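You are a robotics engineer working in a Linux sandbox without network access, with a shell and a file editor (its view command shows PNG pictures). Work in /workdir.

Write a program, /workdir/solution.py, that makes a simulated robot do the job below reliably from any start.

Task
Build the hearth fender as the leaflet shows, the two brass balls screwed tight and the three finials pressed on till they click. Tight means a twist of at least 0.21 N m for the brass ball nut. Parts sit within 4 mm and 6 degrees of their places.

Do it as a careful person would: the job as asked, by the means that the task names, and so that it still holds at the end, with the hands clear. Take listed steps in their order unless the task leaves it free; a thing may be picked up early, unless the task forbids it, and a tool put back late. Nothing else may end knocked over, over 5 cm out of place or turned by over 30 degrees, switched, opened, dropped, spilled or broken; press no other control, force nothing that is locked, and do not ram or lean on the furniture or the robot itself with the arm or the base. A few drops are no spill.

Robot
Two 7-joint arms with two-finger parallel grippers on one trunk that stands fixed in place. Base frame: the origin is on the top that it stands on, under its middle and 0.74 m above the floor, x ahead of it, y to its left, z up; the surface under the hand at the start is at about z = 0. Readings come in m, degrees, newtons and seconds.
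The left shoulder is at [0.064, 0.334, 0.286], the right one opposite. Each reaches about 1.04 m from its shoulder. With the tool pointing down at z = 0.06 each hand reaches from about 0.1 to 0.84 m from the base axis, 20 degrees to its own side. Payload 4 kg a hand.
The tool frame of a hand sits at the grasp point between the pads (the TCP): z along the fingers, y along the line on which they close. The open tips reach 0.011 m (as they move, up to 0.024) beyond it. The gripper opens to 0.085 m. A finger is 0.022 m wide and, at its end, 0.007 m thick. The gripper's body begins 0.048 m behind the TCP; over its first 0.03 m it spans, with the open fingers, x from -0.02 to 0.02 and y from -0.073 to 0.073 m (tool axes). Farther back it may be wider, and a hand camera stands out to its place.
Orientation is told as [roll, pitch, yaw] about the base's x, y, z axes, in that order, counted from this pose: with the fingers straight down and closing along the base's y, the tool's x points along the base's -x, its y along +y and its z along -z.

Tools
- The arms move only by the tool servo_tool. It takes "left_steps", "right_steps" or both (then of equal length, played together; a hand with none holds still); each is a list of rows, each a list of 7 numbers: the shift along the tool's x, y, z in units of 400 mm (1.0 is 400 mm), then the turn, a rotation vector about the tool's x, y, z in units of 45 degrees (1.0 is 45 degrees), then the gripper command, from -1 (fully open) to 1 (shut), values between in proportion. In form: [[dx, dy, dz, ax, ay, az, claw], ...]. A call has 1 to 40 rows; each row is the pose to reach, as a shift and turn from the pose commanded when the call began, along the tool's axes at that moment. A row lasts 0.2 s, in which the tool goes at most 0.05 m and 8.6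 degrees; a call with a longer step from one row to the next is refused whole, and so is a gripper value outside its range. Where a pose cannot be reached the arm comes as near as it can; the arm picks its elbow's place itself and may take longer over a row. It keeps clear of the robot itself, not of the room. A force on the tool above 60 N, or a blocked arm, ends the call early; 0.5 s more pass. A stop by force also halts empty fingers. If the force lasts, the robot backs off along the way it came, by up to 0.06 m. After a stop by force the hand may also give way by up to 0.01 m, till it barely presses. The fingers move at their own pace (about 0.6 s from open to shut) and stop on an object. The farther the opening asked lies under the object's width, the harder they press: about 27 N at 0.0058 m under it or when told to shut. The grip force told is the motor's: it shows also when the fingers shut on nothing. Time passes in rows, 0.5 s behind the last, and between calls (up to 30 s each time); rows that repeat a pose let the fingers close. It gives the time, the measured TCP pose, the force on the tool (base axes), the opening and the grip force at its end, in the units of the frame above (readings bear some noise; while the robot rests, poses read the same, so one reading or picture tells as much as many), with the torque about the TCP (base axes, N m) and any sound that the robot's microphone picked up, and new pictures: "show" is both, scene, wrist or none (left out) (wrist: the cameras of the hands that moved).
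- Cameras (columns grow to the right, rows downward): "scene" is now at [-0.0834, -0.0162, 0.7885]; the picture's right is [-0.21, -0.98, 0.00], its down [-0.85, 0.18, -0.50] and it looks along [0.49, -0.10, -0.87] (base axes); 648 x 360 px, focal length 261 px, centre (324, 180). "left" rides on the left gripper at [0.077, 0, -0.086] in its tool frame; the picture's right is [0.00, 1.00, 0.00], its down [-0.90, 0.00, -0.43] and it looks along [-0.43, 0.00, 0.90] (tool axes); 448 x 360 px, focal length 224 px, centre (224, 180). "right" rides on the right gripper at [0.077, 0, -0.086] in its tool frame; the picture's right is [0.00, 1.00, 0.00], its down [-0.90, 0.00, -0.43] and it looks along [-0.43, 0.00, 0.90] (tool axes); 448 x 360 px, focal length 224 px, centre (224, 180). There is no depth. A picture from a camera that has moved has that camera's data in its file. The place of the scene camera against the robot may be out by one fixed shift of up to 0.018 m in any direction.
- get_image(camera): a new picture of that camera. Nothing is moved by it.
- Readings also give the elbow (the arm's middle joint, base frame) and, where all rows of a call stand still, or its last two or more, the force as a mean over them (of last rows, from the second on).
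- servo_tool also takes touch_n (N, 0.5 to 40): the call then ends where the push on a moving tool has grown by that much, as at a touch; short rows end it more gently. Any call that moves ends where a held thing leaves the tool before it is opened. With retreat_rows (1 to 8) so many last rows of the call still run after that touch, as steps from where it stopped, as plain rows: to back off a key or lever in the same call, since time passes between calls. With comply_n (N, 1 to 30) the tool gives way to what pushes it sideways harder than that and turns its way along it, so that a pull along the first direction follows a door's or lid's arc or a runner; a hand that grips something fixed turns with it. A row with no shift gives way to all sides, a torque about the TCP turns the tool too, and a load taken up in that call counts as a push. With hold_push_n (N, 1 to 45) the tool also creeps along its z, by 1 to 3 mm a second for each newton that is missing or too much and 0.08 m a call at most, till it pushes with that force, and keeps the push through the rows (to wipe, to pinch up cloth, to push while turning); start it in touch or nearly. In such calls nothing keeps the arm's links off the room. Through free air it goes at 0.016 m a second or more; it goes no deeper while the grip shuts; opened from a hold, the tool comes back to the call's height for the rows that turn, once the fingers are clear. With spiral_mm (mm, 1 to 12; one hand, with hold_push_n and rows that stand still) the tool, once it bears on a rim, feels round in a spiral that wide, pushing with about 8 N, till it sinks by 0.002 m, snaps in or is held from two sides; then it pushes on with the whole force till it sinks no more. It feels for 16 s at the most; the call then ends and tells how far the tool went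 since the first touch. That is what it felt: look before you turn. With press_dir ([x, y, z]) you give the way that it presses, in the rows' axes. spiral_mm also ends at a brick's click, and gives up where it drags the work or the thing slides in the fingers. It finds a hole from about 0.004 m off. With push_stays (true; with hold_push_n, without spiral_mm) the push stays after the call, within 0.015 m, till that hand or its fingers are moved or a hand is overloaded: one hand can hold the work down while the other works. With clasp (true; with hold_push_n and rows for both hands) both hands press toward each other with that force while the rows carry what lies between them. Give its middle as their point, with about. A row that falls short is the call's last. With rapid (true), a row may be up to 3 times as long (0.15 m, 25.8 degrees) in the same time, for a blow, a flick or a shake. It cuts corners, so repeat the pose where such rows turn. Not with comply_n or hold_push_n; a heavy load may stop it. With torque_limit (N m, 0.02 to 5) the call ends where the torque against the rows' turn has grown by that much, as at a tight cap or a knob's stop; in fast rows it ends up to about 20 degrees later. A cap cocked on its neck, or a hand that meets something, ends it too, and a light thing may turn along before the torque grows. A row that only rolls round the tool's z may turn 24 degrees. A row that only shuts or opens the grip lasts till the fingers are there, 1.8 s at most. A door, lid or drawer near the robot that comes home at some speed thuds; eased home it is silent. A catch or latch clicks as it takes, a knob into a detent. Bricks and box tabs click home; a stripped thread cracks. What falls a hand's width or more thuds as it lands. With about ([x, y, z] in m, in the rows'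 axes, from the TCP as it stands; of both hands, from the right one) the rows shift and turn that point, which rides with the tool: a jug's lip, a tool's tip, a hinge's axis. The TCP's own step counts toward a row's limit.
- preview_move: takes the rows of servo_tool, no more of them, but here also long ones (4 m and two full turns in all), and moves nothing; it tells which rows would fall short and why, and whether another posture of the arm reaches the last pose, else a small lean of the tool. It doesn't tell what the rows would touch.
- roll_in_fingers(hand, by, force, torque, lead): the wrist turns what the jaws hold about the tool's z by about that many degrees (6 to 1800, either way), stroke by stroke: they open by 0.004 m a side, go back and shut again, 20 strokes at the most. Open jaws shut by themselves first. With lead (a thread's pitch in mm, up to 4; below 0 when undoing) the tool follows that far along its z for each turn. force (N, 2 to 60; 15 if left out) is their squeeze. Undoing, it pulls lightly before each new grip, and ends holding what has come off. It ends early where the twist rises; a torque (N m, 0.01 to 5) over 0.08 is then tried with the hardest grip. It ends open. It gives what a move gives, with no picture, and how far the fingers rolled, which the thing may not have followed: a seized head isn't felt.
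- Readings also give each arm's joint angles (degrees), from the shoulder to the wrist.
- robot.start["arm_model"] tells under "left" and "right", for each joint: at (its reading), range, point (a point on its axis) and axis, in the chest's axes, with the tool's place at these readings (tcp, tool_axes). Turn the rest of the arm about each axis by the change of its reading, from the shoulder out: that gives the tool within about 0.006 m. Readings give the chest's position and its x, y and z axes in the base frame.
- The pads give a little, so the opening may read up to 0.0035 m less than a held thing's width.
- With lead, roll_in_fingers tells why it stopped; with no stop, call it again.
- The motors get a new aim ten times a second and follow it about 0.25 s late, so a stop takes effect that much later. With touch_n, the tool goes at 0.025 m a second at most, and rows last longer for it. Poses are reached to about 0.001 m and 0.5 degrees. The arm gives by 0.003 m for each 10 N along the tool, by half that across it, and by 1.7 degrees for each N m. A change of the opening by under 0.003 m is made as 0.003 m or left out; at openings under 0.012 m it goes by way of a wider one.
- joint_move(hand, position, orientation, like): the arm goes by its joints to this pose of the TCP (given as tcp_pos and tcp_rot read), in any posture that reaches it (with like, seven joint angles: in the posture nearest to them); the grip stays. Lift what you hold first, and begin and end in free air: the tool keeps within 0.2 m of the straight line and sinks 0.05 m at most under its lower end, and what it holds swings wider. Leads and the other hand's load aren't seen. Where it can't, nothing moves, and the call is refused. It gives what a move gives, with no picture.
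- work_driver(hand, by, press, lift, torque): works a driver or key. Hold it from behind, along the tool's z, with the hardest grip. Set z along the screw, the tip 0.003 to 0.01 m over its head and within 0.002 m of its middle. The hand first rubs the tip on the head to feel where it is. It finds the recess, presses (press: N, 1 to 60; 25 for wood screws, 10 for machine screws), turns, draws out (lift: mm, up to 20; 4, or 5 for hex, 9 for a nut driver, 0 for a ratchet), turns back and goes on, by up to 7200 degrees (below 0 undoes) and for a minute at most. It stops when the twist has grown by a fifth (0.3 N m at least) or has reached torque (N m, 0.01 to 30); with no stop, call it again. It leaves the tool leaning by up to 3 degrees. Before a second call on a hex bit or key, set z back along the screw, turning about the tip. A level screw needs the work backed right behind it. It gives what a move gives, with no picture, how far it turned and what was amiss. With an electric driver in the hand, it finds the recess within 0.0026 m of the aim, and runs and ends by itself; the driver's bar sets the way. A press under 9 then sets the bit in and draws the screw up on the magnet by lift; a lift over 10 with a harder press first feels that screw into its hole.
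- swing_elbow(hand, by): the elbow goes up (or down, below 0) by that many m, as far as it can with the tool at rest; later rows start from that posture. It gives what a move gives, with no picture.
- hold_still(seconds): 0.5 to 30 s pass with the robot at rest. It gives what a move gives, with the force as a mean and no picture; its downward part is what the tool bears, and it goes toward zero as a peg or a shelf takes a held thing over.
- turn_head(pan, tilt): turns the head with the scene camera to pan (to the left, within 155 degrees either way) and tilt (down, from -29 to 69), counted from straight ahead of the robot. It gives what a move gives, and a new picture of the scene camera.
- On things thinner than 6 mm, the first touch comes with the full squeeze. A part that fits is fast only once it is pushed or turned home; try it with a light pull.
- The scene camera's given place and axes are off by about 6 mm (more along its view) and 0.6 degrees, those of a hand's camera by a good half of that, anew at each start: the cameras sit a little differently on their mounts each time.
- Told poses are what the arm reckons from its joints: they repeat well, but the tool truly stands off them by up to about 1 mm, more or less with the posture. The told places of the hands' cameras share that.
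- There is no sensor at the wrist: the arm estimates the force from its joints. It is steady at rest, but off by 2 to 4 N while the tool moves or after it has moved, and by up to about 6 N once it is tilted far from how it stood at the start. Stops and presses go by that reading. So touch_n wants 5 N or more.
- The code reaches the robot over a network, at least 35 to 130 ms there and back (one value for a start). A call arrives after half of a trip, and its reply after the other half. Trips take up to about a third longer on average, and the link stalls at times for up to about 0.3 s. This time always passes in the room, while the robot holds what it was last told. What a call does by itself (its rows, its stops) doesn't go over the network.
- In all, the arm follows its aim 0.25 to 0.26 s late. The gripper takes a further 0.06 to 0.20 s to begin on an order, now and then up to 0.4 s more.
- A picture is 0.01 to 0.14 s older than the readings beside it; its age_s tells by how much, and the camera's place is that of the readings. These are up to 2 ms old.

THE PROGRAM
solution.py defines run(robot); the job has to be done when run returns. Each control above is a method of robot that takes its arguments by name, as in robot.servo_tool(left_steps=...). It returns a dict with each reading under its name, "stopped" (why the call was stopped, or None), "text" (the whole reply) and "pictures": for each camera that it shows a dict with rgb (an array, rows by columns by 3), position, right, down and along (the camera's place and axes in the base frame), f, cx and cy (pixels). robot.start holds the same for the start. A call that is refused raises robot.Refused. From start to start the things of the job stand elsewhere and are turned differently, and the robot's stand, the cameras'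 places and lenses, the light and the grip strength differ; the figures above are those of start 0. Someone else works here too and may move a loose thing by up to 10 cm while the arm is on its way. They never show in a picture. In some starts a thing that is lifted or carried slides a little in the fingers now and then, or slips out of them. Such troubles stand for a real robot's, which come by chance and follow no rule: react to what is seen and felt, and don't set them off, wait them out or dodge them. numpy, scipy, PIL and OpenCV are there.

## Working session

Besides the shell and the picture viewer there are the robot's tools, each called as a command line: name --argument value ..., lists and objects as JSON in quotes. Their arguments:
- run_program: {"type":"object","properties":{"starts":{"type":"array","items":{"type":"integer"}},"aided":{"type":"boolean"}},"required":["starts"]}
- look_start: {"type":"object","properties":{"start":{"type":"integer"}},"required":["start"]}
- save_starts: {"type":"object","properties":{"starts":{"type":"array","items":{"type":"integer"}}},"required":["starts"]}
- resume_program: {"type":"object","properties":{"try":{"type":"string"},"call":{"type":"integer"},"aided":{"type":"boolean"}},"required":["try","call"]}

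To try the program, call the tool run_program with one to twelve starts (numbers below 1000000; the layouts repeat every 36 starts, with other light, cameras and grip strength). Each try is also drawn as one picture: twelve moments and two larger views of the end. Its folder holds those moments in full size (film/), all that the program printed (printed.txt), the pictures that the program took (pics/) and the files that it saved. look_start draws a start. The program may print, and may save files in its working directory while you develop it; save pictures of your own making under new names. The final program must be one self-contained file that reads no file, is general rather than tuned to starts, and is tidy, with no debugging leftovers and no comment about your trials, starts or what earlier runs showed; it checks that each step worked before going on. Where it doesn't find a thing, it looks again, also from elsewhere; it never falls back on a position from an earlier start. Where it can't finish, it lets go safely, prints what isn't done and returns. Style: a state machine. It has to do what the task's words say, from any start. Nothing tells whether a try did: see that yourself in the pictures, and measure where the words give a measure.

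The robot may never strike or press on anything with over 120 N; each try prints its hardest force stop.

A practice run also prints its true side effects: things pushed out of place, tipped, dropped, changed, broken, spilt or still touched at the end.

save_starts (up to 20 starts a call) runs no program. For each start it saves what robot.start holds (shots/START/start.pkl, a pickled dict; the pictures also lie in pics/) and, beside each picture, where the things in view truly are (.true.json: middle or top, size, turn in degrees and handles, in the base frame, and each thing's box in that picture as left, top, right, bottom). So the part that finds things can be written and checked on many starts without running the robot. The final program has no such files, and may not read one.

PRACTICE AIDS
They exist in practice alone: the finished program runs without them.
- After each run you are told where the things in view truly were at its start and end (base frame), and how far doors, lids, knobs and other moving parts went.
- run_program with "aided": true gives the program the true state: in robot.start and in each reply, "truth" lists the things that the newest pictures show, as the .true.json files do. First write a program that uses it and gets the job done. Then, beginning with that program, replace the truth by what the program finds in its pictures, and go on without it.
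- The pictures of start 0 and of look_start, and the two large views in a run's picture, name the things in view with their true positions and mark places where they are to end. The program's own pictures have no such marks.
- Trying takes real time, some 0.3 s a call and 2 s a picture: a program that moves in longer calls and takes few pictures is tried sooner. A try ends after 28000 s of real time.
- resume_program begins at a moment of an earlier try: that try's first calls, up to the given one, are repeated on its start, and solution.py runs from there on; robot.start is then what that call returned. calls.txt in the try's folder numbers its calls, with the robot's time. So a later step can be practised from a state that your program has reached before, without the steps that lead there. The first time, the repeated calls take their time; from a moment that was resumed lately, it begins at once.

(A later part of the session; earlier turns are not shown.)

```bash
cd /workdir && ls -la . src dev && wc -l src/*.py
```

```text
.:
total 148
drwxr-xr-x  8 agent agent   4096 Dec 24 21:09 .
drwxr-xr-x 22 root  root    4096 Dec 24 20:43 ..
drwxr-xr-x  3 agent agent   4096 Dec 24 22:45 dev
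drwxr-xr-x  2 agent agent   4096 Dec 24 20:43 pics
drwxr-xr-x 27 agent agent   4096 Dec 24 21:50 runs
drwxr-xr-x 38 agent agent   4096 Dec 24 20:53 shots
-rw-r--r--  1 agent agent 112467 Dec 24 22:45 solution.py
drwxr-xr-x  2 agent agent   4096 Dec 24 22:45 src
drwxr-xr-x  3 agent agent   4096 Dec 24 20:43 start0

dev:
total 184
drwxr-xr-x 3 agent agent   4096 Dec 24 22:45 .
drwxr-xr-x 8 agent agent   4096 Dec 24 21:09 ..
drwxr-xr-x 2 agent agent   4096 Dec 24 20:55 __pycache__
-rw-r--r-- 1 agent agent    274 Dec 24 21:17 build.py
-rw-r--r-- 1 agent agent   2551 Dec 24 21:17 collect.py
-rw-r--r-- 1 agent agent 112354 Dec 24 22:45 core.py
-rw-r--r-- 1 agent agent   1871 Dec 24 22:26 data.py
-rw-r--r-- 1 agent agent    563 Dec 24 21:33 draw.py
-rw-r--r-- 1 agent agent   1860 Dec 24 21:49 fake.py
-rw-r--r-- 1 agent agent   1789 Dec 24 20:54 lib0.py
-rw-r--r-- 1 agent agent   7830 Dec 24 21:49 mech.py
-rw-r--r-- 1 agent agent    915 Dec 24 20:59 mont.py
-rw-r--r-- 1 agent agent   6816 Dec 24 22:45 rec.py
-rw-r--r-- 1 agent agent   1597 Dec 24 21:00 rect.py
-rw-r--r-- 1 agent agent    240 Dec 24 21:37 short.sh
-rw-r--r-- 1 agent agent    766 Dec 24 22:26 truth.py
-rw-r--r-- 1 agent agent    111 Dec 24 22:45 x_rec.py

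src:
total 140
drwxr-xr-x 2 agent agent  4096 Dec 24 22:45 .
drwxr-xr-x 8 agent agent  4096 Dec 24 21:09 ..
-rw-r--r-- 1 agent agent  2741 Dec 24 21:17 a_geometry.py
-rw-r--r-- 1 agent agent 11171 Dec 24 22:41 b1_shapes.py
-rw-r--r-- 1 agent agent  4705 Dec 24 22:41 b2_kinematics.py
-rw-r--r-- 1 agent agent  6509 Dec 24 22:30 c1_pictures.py
-rw-r--r-- 1 agent agent 12430 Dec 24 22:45 c2_fitting.py
-rw-r--r-- 1 agent agent 16669 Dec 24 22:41 c3_search.py
-rw-r--r-- 1 agent agent  6663 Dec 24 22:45 d_scene.py
-rw-r--r-- 1 agent agent 11452 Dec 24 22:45 e_arm.py
-rw-r--r-- 1 agent agent 14559 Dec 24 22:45 f_plans.py
-rw-r--r-- 1 agent agent  9539 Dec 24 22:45 g_sight.py
-rw-r--r-- 1 agent agent 15896 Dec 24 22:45 h_job.py
    92 src/a_geometry.py
   218 src/b1_shapes.py
    94 src/b2_kinematics.py
   128 src/c1_pictures.py
   216 src/c2_fitting.py
   304 src/c3_search.py
   139 src/d_scene.py
   237 src/e_arm.py
   285 src/f_plans.py
   185 src/g_sight.py
   348 src/h_job.py
  2246 total
```

```bash
cd /workdir && cat src/a_geometry.py src/b1_shapes.py src/b2_kinematics.py
```

```text
"""Builds the hearth fender of the leaflet with two arms.

The program is a state machine (class Job). It finds the parts by fitting models of them to its
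pictures, plans its grips and paths against these models, and checks each step by feel and sight.
All lengths are in metres, all poses are 4 x 4 matrices in the base frame.
"""
import functools
import heapq
import itertools

import cv2
import numpy as np
from scipy import ndimage
from scipy.spatial import cKDTree
from scipy.spatial.transform import Rotation

MM = 0.001
EX, EY, EZ = np.eye(3)


class Setback(Exception):
    """A step did not work as planned; the state machine looks again and repeats it."""


# ----------------------------------------------------------------------------- poses

def unit(v):
    v = np.asarray(v, float)
    return v / np.maximum(np.linalg.norm(v, axis=-1, keepdims=True), 1e-12)


def pose(rotation=np.eye(3), position=(0, 0, 0)):
    result = np.eye(4)
    result[:3, :3], result[:3, 3] = rotation, position
    return result


def shift(x=0.0, y=0.0, z=0.0):
    return pose(position=(x, y, z))


def turn(axis, degrees):
    return pose(Rotation.from_rotvec(np.radians(degrees) * unit(axis)).as_matrix())


def inverse(t):
    return pose(t[:3, :3].T, -t[:3, :3].T @ t[:3, 3])


def carry(t, points):
    """Points moved by a pose, or by each of a stack of poses."""
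    points = np.asarray(points, float)
    if t.ndim == 2:
        return points @ t[:3, :3].T + t[:3, 3]
    return points @ t[:, :3, :3].transpose(0, 2, 1) + t[:, None, :3, 3]


def aimed(z, x, position=(0, 0, 0)):
    """The pose with this z axis whose x axis is as near to x as can be."""
    z = unit(z)
    y = unit(np.cross(z, x))
    return pose(np.column_stack([np.cross(y, z), y, z]), position)


def heading(degrees):
    return np.array([np.cos(np.radians(degrees)), np.sin(np.radians(degrees)), 0.0])


def angle(u, v):
    return np.degrees(np.arccos(np.clip(np.sum(unit(u) * unit(v), axis=-1), -1, 1)))


def rotvec(rotation):
    return Rotation.from_matrix(rotation).as_rotvec()


def apart(a, b):
    """Distance and angle (degrees) between two poses."""
    return (np.linalg.norm(a[:3, 3] - b[:3, 3]),
            np.degrees(np.linalg.norm(rotvec(a[:3, :3].T @ b[:3, :3]))))


def between(a, b, share):
    spin = Rotation.from_rotvec(share * rotvec(a[:3, :3].T @ b[:3, :3])).as_matrix()
    return pose(a[:3, :3] @ spin, a[:3, 3] + share * (b[:3, 3] - a[:3, 3]))


def line(a, b, step, swing=8.0):
    """Poses from a (left out) to b, no more than step and swing degrees apart."""
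    distance, degrees = apart(a, b)
    count = max(1, int(np.ceil(max(distance / step, degrees / swing))))
    return [between(a, b, k / count) for k in range(1, count + 1)]
# ----------------------------------------------------------------------------- shapes

class Solid:
    """A convex solid along its z axis. A station is (z, half width[, half depth]) in mm."""

    def __init__(self, stations, at=np.eye(4), round_=False):
        rows = np.array([(s[0], s[1], s[-1]) for s in stations], float) * MM
        phases = np.arange(20) * np.pi / 10
        rim = (np.column_stack([np.cos(phases), np.sin(phases)]) if round_
               else np.array([(1, 1), (-1, 1), (-1, -1), (1, -1)]))
        self.faces = [carry(at, np.column_stack([rim * row[1:], np.full(len(rim), row[0])]))
                      for row in rows]
        self.vertices = np.vstack(self.faces)
        self.frame = at @ shift(z=(rows[0, 0] + rows[-1, 0]) / 2)
        self.half = np.array([rows[:, 1].max(), rows[:, 2].max(), abs(rows[-1, 0] - rows[0, 0]) / 2])
        self.round, self.rows = round_, rows - (rows[[0, -1], 0].mean(), 0, 0)
        last = len(self.vertices) - 4
        self.creases = [] if round_ else [pair for k in range(4) for pair in (
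            (k, (k + 1) % 4), (last + k, last + (k + 1) % 4), (last - 4 + k, last + k))]

    def distance(self, points):
        """About how far the points lie outside, below zero inside."""
        x, y, z = carry(inverse(self.frame), points).T
        wide, deep = (np.interp(z, self.rows[:, 0], self.rows[:, k]) for k in (1, 2))
        aside = np.hypot(x, y) - wide if self.round else np.maximum(np.abs(x) - wide, np.abs(y) - deep)
        return np.maximum(aside, np.abs(z) - self.half[2])

    def spheres(self):
        """Rows of (x, y, z, radius) that fill the solid, with its corners."""
        radius = self.half.min()
        spans = [np.linspace(radius - h, h - radius, int(np.ceil((h - radius) / max(radius, 5 * MM))) + 1)
                 for h in self.half]
        centres = np.array(list(itertools.product(*spans)))
        if self.round:
            centres = centres[np.hypot(centres[:, 0], centres[:, 1]) <= self.half[0] - radius + MM]
        corners = self.vertices[::5] if self.round else self.vertices
        return np.vstack([np.column_stack([carry(self.frame, centres), np.full(len(centres), radius)]),
                          np.column_stack([corners, np.zeros(len(corners))])])


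def box(x, y, z):
    """A box between these (low, high) bounds in mm."""
    half = (x[1] - x[0]) / 2, (y[1] - y[0]) / 2
    return Solid([(z[0], *half), (z[1], *half)], shift(np.mean(x) * MM, np.mean(y) * MM))


def lathe(stations, at=np.eye(4)):
    return Solid(stations, at, round_=True)


def strut(start, end, half, depth=None):
    """A rod between two points in mm: round, or a box that is depth deep to each side along x."""
    start, end = np.array(start, float), np.array(end, float)
    way = end - start
    at = aimed(way, EX if abs(unit(way)[0]) < 0.9 else EY, start * MM)
    size = (half,) if depth is None else (depth, half)
    return Solid([(0, *size), (np.linalg.norm(way), *size)], at, round_=depth is None)


class Shape:
    """Solids of one colour, with holes that go through and pits that do not."""

    def __init__(self, name, tone, solids, holes=(), pits=()):
        self.name, self.tone = name, tone
        self.solids, self.holes, self.pits = list(solids), list(holes), list(pits)
        self.vertices = np.vstack([s.vertices for s in self.solids])
        self.middle = (self.vertices.min(0) + self.vertices.max(0)) / 2
        self.spheres = np.vstack([s.spheres() for s in self.solids])

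    def distance(self, points):
        outside = np.min([s.distance(points) for s in self.solids], 0)
        for hole in self.holes:
            outside = np.maximum(outside, -hole.distance(points * (1, 1, 0) + hole.frame[2, 3] * EZ).clip(None, 3 * MM))
        return outside


PLACES = (-120, -60, 0, 60, 120)        # mm along the base, where the bars stand
RACK_PLACES = (-96, -48, 0, 48, 96)
BASE_TOP, SOCKET_FLOOR, RACK_TOP, RACK_FLOOR = 46 * MM, 16 * MM, 40 * MM, 8 * MM
COLLAR, SHOULDER, BAR_LENGTH = 118 * MM, 174 * MM, 197 * MM      # above a bar's foot
RAIL_THICKNESS, RING_RADIUS, BALL_MIDDLE, BUD_BELLY = 8 * MM, 23.3 * MM, 20 * MM, 15 * MM


def squares(places, low, high, half):
    return [box((x - half, x + half), (-half, half), (low, high)) for x in places]


def make_base():
    solids = [box((-145, 145), (-16, 16), (12, 46))]
    for x in (-90, 90):
        solids.append(box((x - 10, x + 10), (-59, 59), (0, 10)))
        solids += [strut((x - 10, y, 10), (x + 10, y, 10), 10) for y in (-59, 59)]
    return Shape("fender base", "iron", solids, pits=squares(PLACES, 16, 44.2, 6.5))


SHANK = Solid([(0, 5), (1, 6), (173, 6)])
PIN = lathe([(173, 4), (191.5, 4), (197, 2)])
BASE = make_base()
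POST = Shape("collared post", "iron", [SHANK, Solid([(106, 11), (118, 11)]),
                                       lathe([(173, 4), (194.5, 4), (196, 2.8)])])
TWISTED = Shape("twisted bar", "iron", [SHANK, lathe([(42, 7.3), (104, 7.3)]), PIN])
KNUCKLED = Shape("knuckled bar", "iron", [
    SHANK, PIN, lathe([(64, 9), (71, 14.7), (79, 14.7), (86, 9)]),
    lathe([(57, 7), (59, 10.3), (62, 10.3)]), lathe([(88, 10.3), (91, 10.3), (93, 7)])])
CHANNEL = Shape("channel rail", "iron",
                [box((-140, 140), (-13, 13), (0, 8)), box((-140, 140), (9, 13), (8, 12)),
                 box((-140, 140), (-13, -9), (8, 12))], holes=squares(PLACES, 0, 8, 7.2))
BRASS = Shape("brass rail", "brass", [box((-140, 140), (-12, 12), (0, 8))],
              holes=[lathe([(0, 4.6), (8, 4.6)], shift(x * MM)) for x in PLACES])
RING = Shape("forged ring", "iron", [lathe([(-6, 23.3), (6, 23.3)])],
             holes=[lathe([(-6, 19.3), (6, 19.3)])])
NUT = Shape("brass ball nut", "brass", [
    lathe([(0, 8.5), (7, 8.5)]),
    lathe([(6, 8.5), (12, 13.3), (17, 15.3), (23, 15.3), (29, 12.5), (33, 8), (35, 3)])])
FINIAL = Shape("bud finial", "iron", [
    lathe([(0, 9), (7, 9)]), lathe([(6, 8.8), (12, 11.4), (17, 12), (24, 10.6)]),
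    lathe([(24, 10.6), (32, 7.3), (42, 1.8)])])
RACK = Shape("bar block", "wood", [box((-120, 120), (-40, 40), (0, 40))])
RING_BLOCK = Shape("ring block", "wood", [box((-112, 112), (-25, 25), (0, 16))])
LEAFLET = Shape("leaflet", "iron", [strut((0, 1, 1), (0, 152, 264), 1, 210), box((-210, 210), (0, 193), (0, 1))])
BARS, RAILS, ROUND = (POST, TWISTED, KNUCKLED), (CHANNEL, BRASS), (RING, NUT, FINIAL)
FIXTURES = {BASE: 1, LEAFLET: 2, RACK: 1, RING_BLOCK: 1}
PARTS = {CHANNEL: 1, BRASS: 1, POST: 2, TWISTED: 2, KNUCKLED: 1, NUT: 2, RING: 4, FINIAL: 3}

FULL_GAP = 0.0853
MAST = Shape("mast", None, [lathe([(0, 48), (50, 48)]), box((-90, 60), (-30, 30), (50, 115)),
                            strut((-15, 0, 110), (-160, 0, 700), 19)])
HEAD = Shape("head", None, [box((-250, -50), (-100, 100), (700, 860))])


def tip_reach(gap):
    """How far the finger tips reach beyond the TCP."""
    return (np.sqrt(57.15 ** 2 - (gap / MM / 2 - 5.9) ** 2) - 32.95) * MM


@functools.cache
def hand_shape(gap_mm):
    """The gripper with its camera and the wrist, in the tool frame."""
    half, tip = gap_mm / 2, tip_reach(gap_mm * MM) / MM
    solids = [box((-20, 20), (-18, 18), (-62, -48)), box((-20, 20), (-41, 41), (-100, -62)),
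              lathe([(-275, 40), (-100, 39)]), box((-56, -30), (-20, 20), (-122, -82)),
              box((60, 101), (-22, 22), (-115, -82)), box((35, 92), (-48, 48), (-182, -128))]
    for side in (1, -1):
        knuckle = (0, side * (half + 26), tip - 46)
        crank = (0, side * 62, -88 + 0.28 * (85 - gap_mm))
        solids += [box((-11, 11), sorted((side * half, side * (half + 7))), (tip - 38, tip)),
                   box((-8, 8), sorted((side * (half + 7), side * (half + 12))), (tip - 38, tip - 8)),
                   strut((0, side * (half + 3), tip - 44), (0, side * (half + 31), tip - 46), 7, 13.5),
                   strut((0, side * 12.7, -77), (0, side * (half + 7), tip - 42), 6, 19.5),
                   strut(knuckle, crank, 7, 13.5)]
    return Shape("hand", None, solids)


class Thing:
    """A shape at a pose."""

    def __init__(self, shape, at):
        self.shape, self.pose, self.score = shape, at, 1.0

    @property
    def middle(self):
        return carry(self.pose, self.shape.middle)

    @property
    def top(self):
        return carry(self.pose, self.shape.vertices)[:, 2].max()


class Obstacles:
    """The solids of some things as boxes and cylinders, for distances and lines of sight."""

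    def __init__(self, things):
        placed = [(t.pose @ s.frame, s) for t in things for s in t.shape.solids]
        frames = np.array([f for f, _ in placed]).reshape(-1, 4, 4)
        self.rotation, self.centre = frames[:, :3, :3], frames[:, :3, 3]
        self.half = np.array([s.half for _, s in placed]).reshape(-1, 3)
        self.round = np.array([s.round for _, s in placed], bool)

    def distance(self, points, which):
        """Signed distance of each stack of points from the solid with the same index in which."""
        local = np.abs((points - self.centre[which, None]) @ self.rotation[which])
        round_ = self.round[which]
        local[round_, :, 0] = np.hypot(local[round_, :, 0], local[round_, :, 1])
        excess = local - self.half[which, None]
        excess[round_, :, 1] = -1
        return np.sqrt((np.maximum(excess, 0) ** 2).sum(-1)) + np.minimum(excess.max(-1), 0)

    def clearance(self, centres, radii, most=0.04):
        """For each stack of spheres the free room around it, up to most."""
        free = np.full(len(centres), most)
        if not len(self.half):
            return free
        low, high = centres.min(1), centres.max(1)
        span = np.einsum("kij,kj->ki", np.abs(self.rotation), self.half) + most + radii.max()
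        near = ((self.centre + span > low[:, None]) & (self.centre - span < high[:, None])).all(-1)
        stack, which = np.nonzero(near)
        for k in range(0, len(stack), 400):
            part = slice(k, k + 400)
            np.minimum.at(free, stack[part], (self.distance(centres[stack[part]], which[part]) - radii).min(1))
        return free

    def hides(self, eye, points, grow=0.0):
        """For each solid, which points lie behind it, seen from the eye."""
        hidden = np.zeros((len(self.half), len(points)), bool)
        if not hidden.size:
            return hidden
        view, to_solids = unit(unit(points - eye).mean(0)), self.centre - eye
        size = np.linalg.norm(self.half + grow, axis=1) / np.linalg.norm(to_solids, axis=1)
        near = (size > 1) | (angle(to_solids, view) - np.degrees(np.arcsin(size.clip(0, 1)))
                             < angle(points - eye, view).max())
        half = (self.half * np.where(self.round[:, None], (0.87, 0.87, 1), 1) + grow)[near, None]
        origin = -to_solids[near, None] @ self.rotation[near]
        rays = (points - eye) @ self.rotation[near] + 1e-12
        first, second = (-half - origin) / rays, (half - origin) / rays
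        enter, leave = np.minimum(first, second).max(-1), np.maximum(first, second).min(-1)
        short = 1 - (grow + 1.5 * MM) / np.linalg.norm(points - eye, axis=1)
        hidden[near] = (enter < leave) & (enter > 0) & (enter < short)
        return hidden
# ----------------------------------------------------------------------------- kinematics

def spins(axis, angles):
    """Rotation matrices about one axis."""
    k = np.cross(np.eye(3), axis)
    angles = np.asarray(angles)[..., None, None]
    return np.eye(3) + np.sin(angles) * k + (1 - np.cos(angles)) * (k @ k)


def zyz(r):
    """Both sets of z-y-z angles of a stack of rotations."""
    a = np.arctan2(r[..., 1, 2], r[..., 0, 2])
    b = np.arccos(np.clip(r[..., 2, 2], -1, 1))
    c = np.arctan2(r[..., 2, 1], -r[..., 2, 0])
    return np.stack([a, b, c], -1), np.stack([a + np.pi, -b, c + np.pi], -1)


class Chain:
    """The joints of one arm, with angles in radians."""

    def __init__(self, model, chest):
        self.points = carry(chest, model["point"])
        self.axes = unit(np.array(model["axis"]) @ chest[:3, :3].T)
        self.tool = chest @ aimed(model["tool_axes"][2], model["tool_axes"][0], model["tcp"])
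        self.limits = np.radians(model["range"])
        tool, points, axes = self.forward(-np.radians([model["at"]]))
        self.tool, self.points, self.axes = tool[0], points[0], axes[0]
        self.signs = np.sign([self.axes[j, 1 if j % 2 else 2] for j in range(7)])
        self.shoulder = np.append(self.points[0, :2], self.points[1, 2])
        self.upper, self.fore = np.diff(self.points[[1, 3, 5], 2])
        self.hand = self.tool[2, 3] - self.points[5, 2]

    def forward(self, q):
        """Tool poses, joint points and joint axes of a stack of postures."""
        count = len(q)
        rotation, offset = np.tile(np.eye(3), (count, 1, 1)), np.zeros((count, 3))
        points, axes = np.empty((count, 7, 3)), np.empty((count, 7, 3))
        for j in range(7):
            points[:, j] = rotation @ self.points[j] + offset
            axes[:, j] = rotation @ self.axes[j]
            rotation = rotation @ spins(self.axes[j], q[:, j])
            offset = points[:, j] - rotation @ self.points[j]
        tools = np.tile(np.eye(4), (count, 1, 1))
        tools[:, :3, :3] = rotation @ self.tool[:3, :3]
        tools[:, :3, 3] = rotation @ self.tool[:3, 3] + offset
        return tools, points, axes

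    def slack(self, q):
        """How far the postures are from the nearest joint limit."""
        return np.minimum(q - self.limits[:, 0], self.limits[:, 1] - q).min(-1)

    def follow(self, q, target, rounds=4):
        """The postures next to q that reach the target, and which of them do."""
        for k in range(rounds + 1):
            tools, points, axes = self.forward(q)
            twist = rotvec(target[..., :3, :3] @ tools[:, :3, :3].transpose(0, 2, 1))
            error = np.hstack([target[..., :3, 3] - tools[:, :3, 3], 0.3 * twist])
            if k == rounds:
                return q, np.linalg.norm(error, axis=1) < 1.5 * MM
            jacobian = np.concatenate([np.cross(axes, tools[:, None, :3, 3] - points), 0.3 * axes], 2)
            normal = jacobian.transpose(0, 2, 1) @ jacobian + 1e-5 * np.eye(6)
            q = q + np.clip((jacobian @ np.linalg.solve(normal, error[..., None]))[..., 0], -0.4, 0.4)

    def chord(self, target):
        return target[:3, 3] - self.hand * target[:3, 2] - self.shoulder

    def spans(self, target):
        """Whether the arm is long enough, and not too long, for the target."""
        return 0.2 < np.linalg.norm(self.chord(target)) < self.upper + self.fore - 3 * MM

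    def postures(self, target):
        """Postures with the elbow up that reach the target, over the elbow's whole swing."""
        if not self.spans(target):
            return np.zeros((0, 7))
        chord = self.chord(target)
        reach = np.linalg.norm(chord)
        axis = chord / reach
        along = (self.upper ** 2 - self.fore ** 2 + reach ** 2) / (2 * reach)
        up = unit(EZ - axis[2] * axis + 1e-6 * EX)
        swing = np.radians(np.arange(-90, 91, 15))[:, None]
        out = np.cos(swing) * up + np.sin(swing) * np.cross(axis, up)
        elbow = along * axis + np.sqrt(self.upper ** 2 - along ** 2) * out
        upper, fore = unit(elbow), unit(chord - elbow)
        hinge = self.signs[3] * unit(np.cross(upper, fore))
        bend = self.signs[3] * np.radians(angle(upper, fore))
        first = np.stack([np.cross(hinge, upper), hinge, upper], -1)
        last = (first @ spins(EY, bend)).transpose(0, 2, 1) @ target[:3, :3] @ self.tool[:3, :3].T
        q = np.vstack([np.column_stack([a, bend, b]) for a in zyz(first) for b in zyz(last)])
        q = (q * self.signs + np.pi) % (2 * np.pi) - np.pi
        q = q[self.slack(q) > 0]
        if len(q):
            q, reached = self.follow(q, target)
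            q = q[reached & (self.slack(q) > np.radians(3))]
        return q
```

```bash
cd /workdir && cat src/c1_pictures.py src/c2_fitting.py
```

```text
# ----------------------------------------------------------------------------- pictures

def lookup(image, uv, outside=0.0):
    """Values of an image at (column, row) places of any shape."""
    flat = np.nan_to_num(uv.reshape(-1, 2)).astype(np.float32)
    padded = np.resize(flat, (-(-max(len(flat), 1) // 512), 512, 2))
    values = cv2.remap(image, padded, None, cv2.INTER_LINEAR, borderValue=(outside,) * 4)
    return values.reshape(-1, *image.shape[2:])[:len(flat)].reshape(*uv.shape[:-1], *image.shape[2:])


def ramp(values, low, high):
    return np.clip((values - low) / (high - low), 0, 1)


def painted(like, polygon):
    mask = np.zeros_like(like)
    return mask if polygon is None else cv2.fillConvexPoly(mask, np.int32(np.round(polygon * 8)), 1, shift=3)


def grown(mask, pixels):
    kernel = cv2.getStructuringElement(cv2.MORPH_ELLIPSE, (2 * abs(pixels) + 1,) * 2)
    return (cv2.dilate if pixels > 0 else cv2.erode)(mask, kernel)


class Camera:
    """What is learnt about one camera: how it sits off its told place, and the bench's colour in it."""

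    def __init__(self):
        self.error = np.eye(4)
        self.samples = []

    def learn(self, picture):
        patch = np.stack(np.meshgrid(np.arange(0.08, 0.42, 0.008), np.arange(-0.3, 0.4, 0.008), 0), -1)
        uv = picture.project(patch.reshape(-1, 3))
        colours = lookup(cv2.blur(np.float32(picture.rgb), (3, 3)), uv[picture.shows(uv)])
        self.samples.append(np.log(colours + 1.0))

    def bench_colour(self):
        logs = np.vstack(self.samples)
        warmth = logs[:, 0] - logs[:, 2]
        counts, edges = np.histogram(warmth, np.arange(0.2, 1.0, 0.01))
        usual = edges[ndimage.gaussian_filter1d(counts.astype(float), 3).argmax()]
        near = logs[np.abs(warmth - usual) < 0.1]
        return np.exp(np.median(near - near.mean(1, keepdims=True), 0)).astype(np.float32)


class Picture:
    """A picture with its camera's pose, and the robot's own parts masked out."""

    def __init__(self, data, camera, robot_parts, bench=None):
        self.camera, self.rgb, self.focal = camera, np.array(data["rgb"], np.uint8), data["f"]
        self.centre = np.array([data["cx"], data["cy"]]) - 0.5
        axes = np.column_stack([data["right"], data["down"], data["along"]])
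        self.told = pose(Rotation.from_matrix(axes).as_matrix(), data["position"])
        self.develop()
        self.clear = self.over_bench = np.ones(self.rgb.shape[:2], np.float32)
        self.clear = 1 - self.silhouette(robot_parts, 3)
        if bench is not None:
            self.over_bench = self.silhouette([bench.top])
        self.clear[[0, 1, -2, -1]] = self.clear[:, [0, 1, -2, -1]] = 0

    def develop(self):
        """Take up the camera's newest calibration."""
        self.pose = self.told @ self.camera.error
        self.eye = self.pose[:3, 3]

    def local(self, points):
        return (points - self.eye) @ self.pose[:3, :3]

    def project(self, points):
        local = self.local(points)
        return np.where(local[..., 2:] > 0.01, self.centre + self.focal * local[..., :2]
                        / np.maximum(local[..., 2:], 0.01), -1e3)

    def rays(self, uv):
        return np.concatenate([(uv - self.centre) / self.focal, np.ones_like(uv[..., :1])], -1) @ self.pose[:3, :3].T

    def shows(self, uv):
        return lookup(self.clear, uv) > 0.99

    def polygon(self, points):
        """The convex outline of some points, cut off at the lens."""
        local = self.local(points)
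        ahead, behind = local[local[:, 2] > 0.012], local[local[:, 2] <= 0.012]
        share = (ahead[:, None, 2:] - 0.012) / (ahead[:, None, 2:] - behind[:, 2:])
        local = np.vstack([ahead, (ahead[:, None] + share * (behind - ahead[:, None])).reshape(-1, 3)])
        return cv2.convexHull(np.float32(self.centre + self.focal * local[:, :2] / local[:, 2:])) if len(local) else None

    def silhouette(self, things, grow=0):
        """The pixels that the things cover, grown or shrunk by some pixels."""
        mask = np.zeros(self.clear.shape, np.uint8)
        for thing in things:
            own = np.zeros_like(mask)
            for solid in thing.shape.solids:
                own |= painted(own, self.polygon(carry(thing.pose, solid.vertices)))
            for hole in thing.shape.holes:
                near, far = (self.polygon(carry(thing.pose, rim)) for rim in hole.faces)
                own &= 1 - painted(own, near) * painted(own, far)
            mask |= own
        return np.float32(grown(mask, grow))

    def colour(self):
        """Brightness, and the excess of red and of green over the bench's hue."""
        red, green, blue = (cv2.GaussianBlur(np.float32(self.rgb), (0, 0), 0.6)
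                            / self.camera.bench_colour()).transpose(2, 0, 1)
        return np.dstack([(red + green + blue) / 3, red - blue, green - (red + blue) / 2])

    def tones(self):
        """For each pixel, how much it looks like iron (or anything grey), brass, pale wood or the bare bench."""
        light = self.colour[..., 0]
        warm, yellow = (self.colour[..., k] / (light + 5) for k in (1, 2))
        plain = ramp(warm, -0.2, -0.1) * ramp(-yellow, -0.12, -0.07) * self.clear
        small, share = (cv2.resize(image, None, fx=1 / 8, fy=1 / 8, interpolation=cv2.INTER_AREA)
                        for image in (light * plain, plain))
        filled = cv2.GaussianBlur(small, (0, 0), 3) / (cv2.GaussianBlur(share, (0, 0), 3) + 1e-6)
        small = np.where(share > 0.5, small / (share + 1e-6), filled).clip(1, 255).astype(np.uint8)
        usual = cv2.resize(cv2.medianBlur(small, 2 * int(0.013 * self.focal / self.eye[2]) + 3), light.shape[::-1])
        pale = np.log((light + 5) / (usual + 5.0))
        glare = ramp(cv2.blur(np.float32(self.rgb[..., 0]), (3, 3)), 235, 250)
        gold = ramp(yellow, 0.08, 0.13)
        iron = ramp(-warm - 0.12 * pale.clip(-1, 0) - 0.1 * glare, 0.11, 0.22) * ramp(-yellow, -0.06, -0.02)
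        brass = np.maximum(gold, glare * ramp(pale, 0.25, 0.4) * ramp(np.float32(self.rgb[..., 1]), 235, 250))
        wood = ramp(warm.clip(0, None) / 0.25 + pale.clip(0, None) / 0.45, 0.55, 0.9) * (1 - iron) * (1 - gold)
        wood = np.maximum(wood, glare * ramp(pale, 0.15, 0.3))
        tones = {"iron": iron, "brass": brass, "wood": wood, "bench": (1 - iron) * (1 - brass) * (1 - wood)}
        return {name: np.float32(image) for name, image in tones.items()}
# ----------------------------------------------------------------------------- fitting shapes to pictures

def freedom(x, y, z, roll, pitch, yaw):
    """How far a pose may be off along and about three axes, given in mm and degrees."""
    return np.append(np.array([x, y, z]) * MM, np.radians([roll, pitch, yaw]))


ON_BENCH, ANY_WAY = freedom(20, 20, 0.3, 0.2, 0.2, 20), freedom(20, 20, 15, 15, 15, 20)
IN_HOLE, CAMERA_PLAY = freedom(2, 2, 0.3, 1, 1, 1), freedom(4, 4, 4, 0.5, 0.5, 0.5)


def within(polygon, uv):
    """Which places lie in a convex polygon."""
    sides = np.roll(polygon, -1, 0) - polygon
    offsets = uv[:, None] - polygon
    turns = sides[:, 0] * offsets[..., 1] - sides[:, 1] * offsets[..., 0]
    return (turns >= 0).all(1) | (turns <= 0).all(1)


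class Outline:
    """Points on the edges of a thing that a picture should show, with their outward normals in it."""

    def __init__(self, thing, picture, screens, most=350):
        self.thing, self.picture = thing, picture
        shape, ends, inward, owner, on_hull = thing.shape, [], [], [], []
        openings = []

        def add(points, pairs, sign, index, hull):
            for pair in pairs:
                ends.append(points[list(pair)])
                inward.append((*points.mean(0), sign))
                owner.append(index)
                on_hull.append(hull)

        for index, solid in enumerate(shape.solids):
            points = carry(thing.pose, solid.vertices)
            if picture.local(points)[:, 2].min() > 0.015:
                hull = cv2.convexHull(np.float32(picture.project(points)), returnPoints=False).ravel()
                pairs = list(zip(hull, np.roll(hull, -1)))
                add(points, pairs, 1, index, True)
                taken = {frozenset(pair) for pair in pairs}
                add(points, [pair for pair in solid.creases if frozenset(pair) not in taken], 1, -1, False)
        for solid in shape.holes + shape.pits:
            rims = sorted((carry(thing.pose, face) for face in solid.faces),
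                          key=lambda rim: np.linalg.norm(rim.mean(0) - picture.eye))
            if picture.local(np.vstack(rims))[:, 2].min() > 0.015:
                pairs = [(k - 1, k) for k in range(len(rims[0]))]
                add(rims[0], pairs, -1, 0, solid in shape.holes)
                if solid in shape.holes:
                    add(rims[1], pairs, -1, -2, True)
                    openings.append([picture.project(rim) for rim in rims])
        self.points, self.normals, self.outer = np.zeros((0, 3)), np.zeros((0, 2)), np.zeros(0, bool)
        self.wanted = 1
        if ends:
            self.sample(np.array(ends), np.array(inward), np.array(owner), np.array(on_hull), openings, screens, most)

    def sample(self, ends, inward, owner, on_hull, openings, screens, most):
        picture, thing = self.picture, self.thing
        uv, depth = picture.project(ends), picture.local(ends)[..., 2]
        lengths = np.linalg.norm(uv[:, 1] - uv[:, 0], axis=1) + 1e-9
        total = np.cumsum(lengths)
        marks = np.arange(0.3, total[-1], max(1.5, total[-1] / (4 * most)))
        edge = np.searchsorted(total, marks)
        share = (1 - (total[edge] - marks) / lengths[edge])[:, None]
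        place = uv[edge, 0] + share * (uv[edge, 1] - uv[edge, 0])
        share = share * depth[edge, :1] / (share * depth[edge, :1] + (1 - share) * depth[edge, 1:])
        points = ends[edge, 0] + share * (ends[edge, 1] - ends[edge, 0])
        normals = unit((uv[edge, 1] - uv[edge, 0])[:, ::-1] * (1, -1))
        away = np.sum(normals * (place - picture.project(inward[edge, :3])), 1)
        normals *= (np.where(away < 0, -1, 1) * inward[edge, 3])[:, None]
        owner, beyond = owner[edge], place + 1.3 * normals
        through = np.zeros(len(place), bool)
        for near, far in openings:
            through |= within(near, beyond) & within(far, beyond)
        outer = on_hull[edge] & ((lookup(picture.silhouette([thing]), beyond + 0.5 * normals) < 0.5) | through)
        own = Obstacles([thing]).hides(picture.eye, points)
        own[owner.clip(0, None), np.arange(len(owner))] &= owner == -1
        joint = np.array([s.round for s in thing.shape.solids])[owner.clip(0, None)] & (inward[edge, 3] > 0)
        keep = outer | ~(own.any(0) | (owner == -2) | joint)
        self.wanted = max(1, (keep & outer).sum())
        keep &= picture.shows(place)
        keep[keep] = ~screens.hides(picture.eye, points[keep], MM).any(0)
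        self.in_sight = (keep & outer).sum() / self.wanted
        keep = np.flatnonzero(keep)[::1 + int(keep.sum() / (1.5 * most))]
        self.points, self.normals, self.outer = carry(inverse(thing.pose), points[keep]), normals[keep], outer[keep]

    def profiles(self, offsets):
        """Along each normal: how strong an edge is there, and whether it parts the thing's tone from another."""
        picture = self.picture
        uv = picture.project(carry(self.thing.pose, self.points))[:, None] + offsets[:, None] * self.normals[:, None]
        step = 0.75 * self.normals[:, None]
        before, after = lookup(picture.colour, uv - step), lookup(picture.colour, uv + step)
        light = (before + after)[..., 0].mean(1, keepdims=True) / 2 + 12
        strength = np.linalg.norm((after - before) * (1, 2, 4), axis=-1) / light * picture.shows(uv)
        inner, outer = (lookup(picture.tones[self.thing.shape.tone], uv + k * step) for k in (-2, 2))
        if self.thing.shape.tone == "iron":
            inner = np.maximum(inner, 0.6 * ramp((after - before)[..., 0] / light, 0.12, 0.3))
        return strength, inner, outer

    def match(self, window):
        """For each point how far along its normal the best edge lies, and that edge's weight."""
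        offsets = np.linspace(-2, 2, 17 + 8 * int(window / 3)) * window
        strength, inner, outer = self.profiles(offsets)
        kind = np.where(self.outer[:, None], 0.3 + 0.7 * inner * (1 - outer), 0.3)
        peak = (strength[:, 1:-1] >= strength[:, :-2]) & (strength[:, 1:-1] >= strength[:, 2:])
        worth = (kind * strength / (strength + 0.15))[:, 1:-1] * peak
        best = (worth * np.exp(-0.5 * (offsets[1:-1] / window) ** 2)).argmax(1)
        rows = np.arange(len(best))
        left, middle, right = (strength[rows, best + k] for k in range(3))
        fine = np.clip(0.5 * (right - left) / (2 * middle - left - right + 1e-9), -0.5, 0.5)
        return offsets[best + 1] + fine * (offsets[1] - offsets[0]), worth[rows, best] ** 1.5

    def slopes(self, frame):
        """How the points move along their normals when the thing shifts and turns in this frame."""
        picture, points = self.picture, carry(self.thing.pose, self.points)
        local = picture.local(points)
        sideways = np.sum(self.normals * local[:, :2], 1) / local[:, 2]
        push = np.column_stack([self.normals, -sideways]) * picture.focal / local[:, 2:]
        push = push @ picture.pose[:3, :3].T @ frame[:3, :3]
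        return np.hstack([push, np.cross(carry(inverse(frame), points), push)])


def nudge(step):
    return pose(Rotation.from_rotvec(step[3:]).as_matrix(), step[:3])


def unspun(at, like):
    """The pose of a round part, turned about its own axis to be as near as can be to another pose."""
    return aimed(at[:3, 2], like[:3, 0] + np.cross(np.cross(like[:3, 2], at[:3, 2]), like[:3, 0]), at[:3, 3])


def adjust(things, pictures, play, slop, others=(), frame=None, cameras=()):
    """Move some things as one body, and the given cameras, till the edges in the pictures agree.

    play is the freedom in the frame; slop is how far off the edges are looked for.
    """
    frame = shift(*np.mean([t.middle for t in things], 0)) if frame is None else frame
    starts, errors = [t.pose for t in things], [c.error for c in cameras]
    screens = [Obstacles([o for o in (*things, *others) if o is not t]) for t in things]
    spread_ = np.concatenate([play] + [CAMERA_PLAY] * len(cameras))
    state, normal = np.zeros(len(spread_)), np.diag(spread_ ** -2.0)
    for stage in (1, 0.5, 0.25, 0):
        outlines = [Outline(t, p, s) for p in pictures for t, s in zip(things, screens)]
        for _ in range(3):
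            normal, gradient = np.diag(spread_ ** -2.0), -state / spread_ ** 2
            for outline in (o for o in outlines if len(o.points)):
                picture = outline.picture
                window = max(1.1, stage * slop * picture.focal / np.linalg.norm(outline.thing.middle - picture.eye))
                miss, weight = outline.match(window)
                weight = weight / (1 + (miss / (0.6 * window)) ** 2) / (0.5 + 0.2 * window) ** 2
                slopes = np.hstack([outline.slopes(frame @ shift(*state[:3]))]
                                   + [-outline.slopes(picture.pose) * (c is picture.camera) for c in cameras])
                normal += slopes.T @ (weight[:, None] * slopes)
                gradient += slopes.T @ (weight * miss)
            state = state + np.linalg.solve(normal, gradient)
            for thing, start in zip(things, starts):
                thing.pose = frame @ nudge(state[:6]) @ inverse(frame) @ start
            for k, (camera, error) in enumerate(zip(cameras, errors)):
                camera.error = error @ nudge(state[6 * k + 6:6 * k + 12])
            for picture in pictures:
                picture.develop()
    if len(things) == 1 and things[0].shape in ROUND:
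        things[0].pose = unspun(things[0].pose, starts[0])


def agreement(thing, pictures, others=()):
    """The share of a thing's outline that the pictures bear out, and how many whole outlines they hold."""
    others = [o for o in others if o is not thing]
    screens, good, seen = Obstacles(others), 0.0, 0.0
    for picture in pictures:
        outline = Outline(thing, picture, screens)
        if outline.outer.sum() < 6:
            continue
        points = carry(thing.pose, outline.points)
        scale = max(1.0, 0.8 * MM * picture.focal / np.linalg.norm(thing.middle - picture.eye))
        strength, inner, outer = outline.profiles(np.linspace(-1, 1, 5) * scale)
        beyond = picture.project(points) + 2 * scale * outline.normals
        alike = [o for o in others if o.shape.tone == thing.shape.tone]
        blind = (lookup(picture.silhouette(alike, 1), beyond) > 0.5) | ~picture.shows(beyond)
        if thing.shape.tone == "iron":
            blind |= lookup(picture.over_bench, beyond) < 0.5
        parted = ramp((inner - outer).max(1), 0.15, 0.55)
        edged = ramp(strength.max(1), 0.08, 0.2) * inner.max(1)
        weight = np.where(blind, 0.2, 1) * outline.outer * outline.in_sight / outline.outer.sum()
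        good += np.sum(weight * np.where(blind, edged, parted))
        seen += weight.sum()
    return good / (seen + 0.02), seen


def support(things, picture, others=()):
    """How well edges in a picture lie under the things' edges, from 0 to 1; and on how many points that rests."""
    outlines = [Outline(t, picture, Obstacles([o for o in (*things, *others) if o is not t])) for t in things]
    matches = [outline.match(1.1) for outline in outlines if len(outline.points)]
    worth = np.concatenate([np.zeros(0)] + [ramp(weight, 0, 0.08) / (1 + miss ** 2) for miss, weight in matches])
    return worth.sum() / (len(worth) + 10), len(worth)


def pixel_sums(thing, picture, others):
    """Sums of the thing's tone and of pixels, within its silhouette and in a band around it."""
    tone = picture.tones[thing.shape.tone]
    alike = picture.silhouette([o for o in others if o.shape.tone == thing.shape.tone], 2)
    before = picture.silhouette([o for o in others if o.top > thing.top], 1)
    usable = picture.clear * (1 - alike) * (1 - before)
    if thing.shape.tone == "iron":
        usable *= picture.over_bench
    body = picture.silhouette([thing])
    width = int(9 * MM * picture.focal / np.linalg.norm(thing.middle - picture.eye))
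    inner, band = grown(body, -1) * usable, (grown(body, 2 + width) - grown(body, 1)) * usable
    return np.array([np.vdot(tone, inner), inner.sum(), np.vdot(tone, band), band.sum()])


def likeness(thing, pictures, others=()):
    """How far the thing's tone fills its silhouette and keeps out of its surroundings."""
    others = [o for o in others if o is not thing]
    filled, inner, spilt, band = sum(pixel_sums(thing, p, others) for p in pictures) + np.array([0, 10, 0, 10])
    return filled / inner, spilt / band
```

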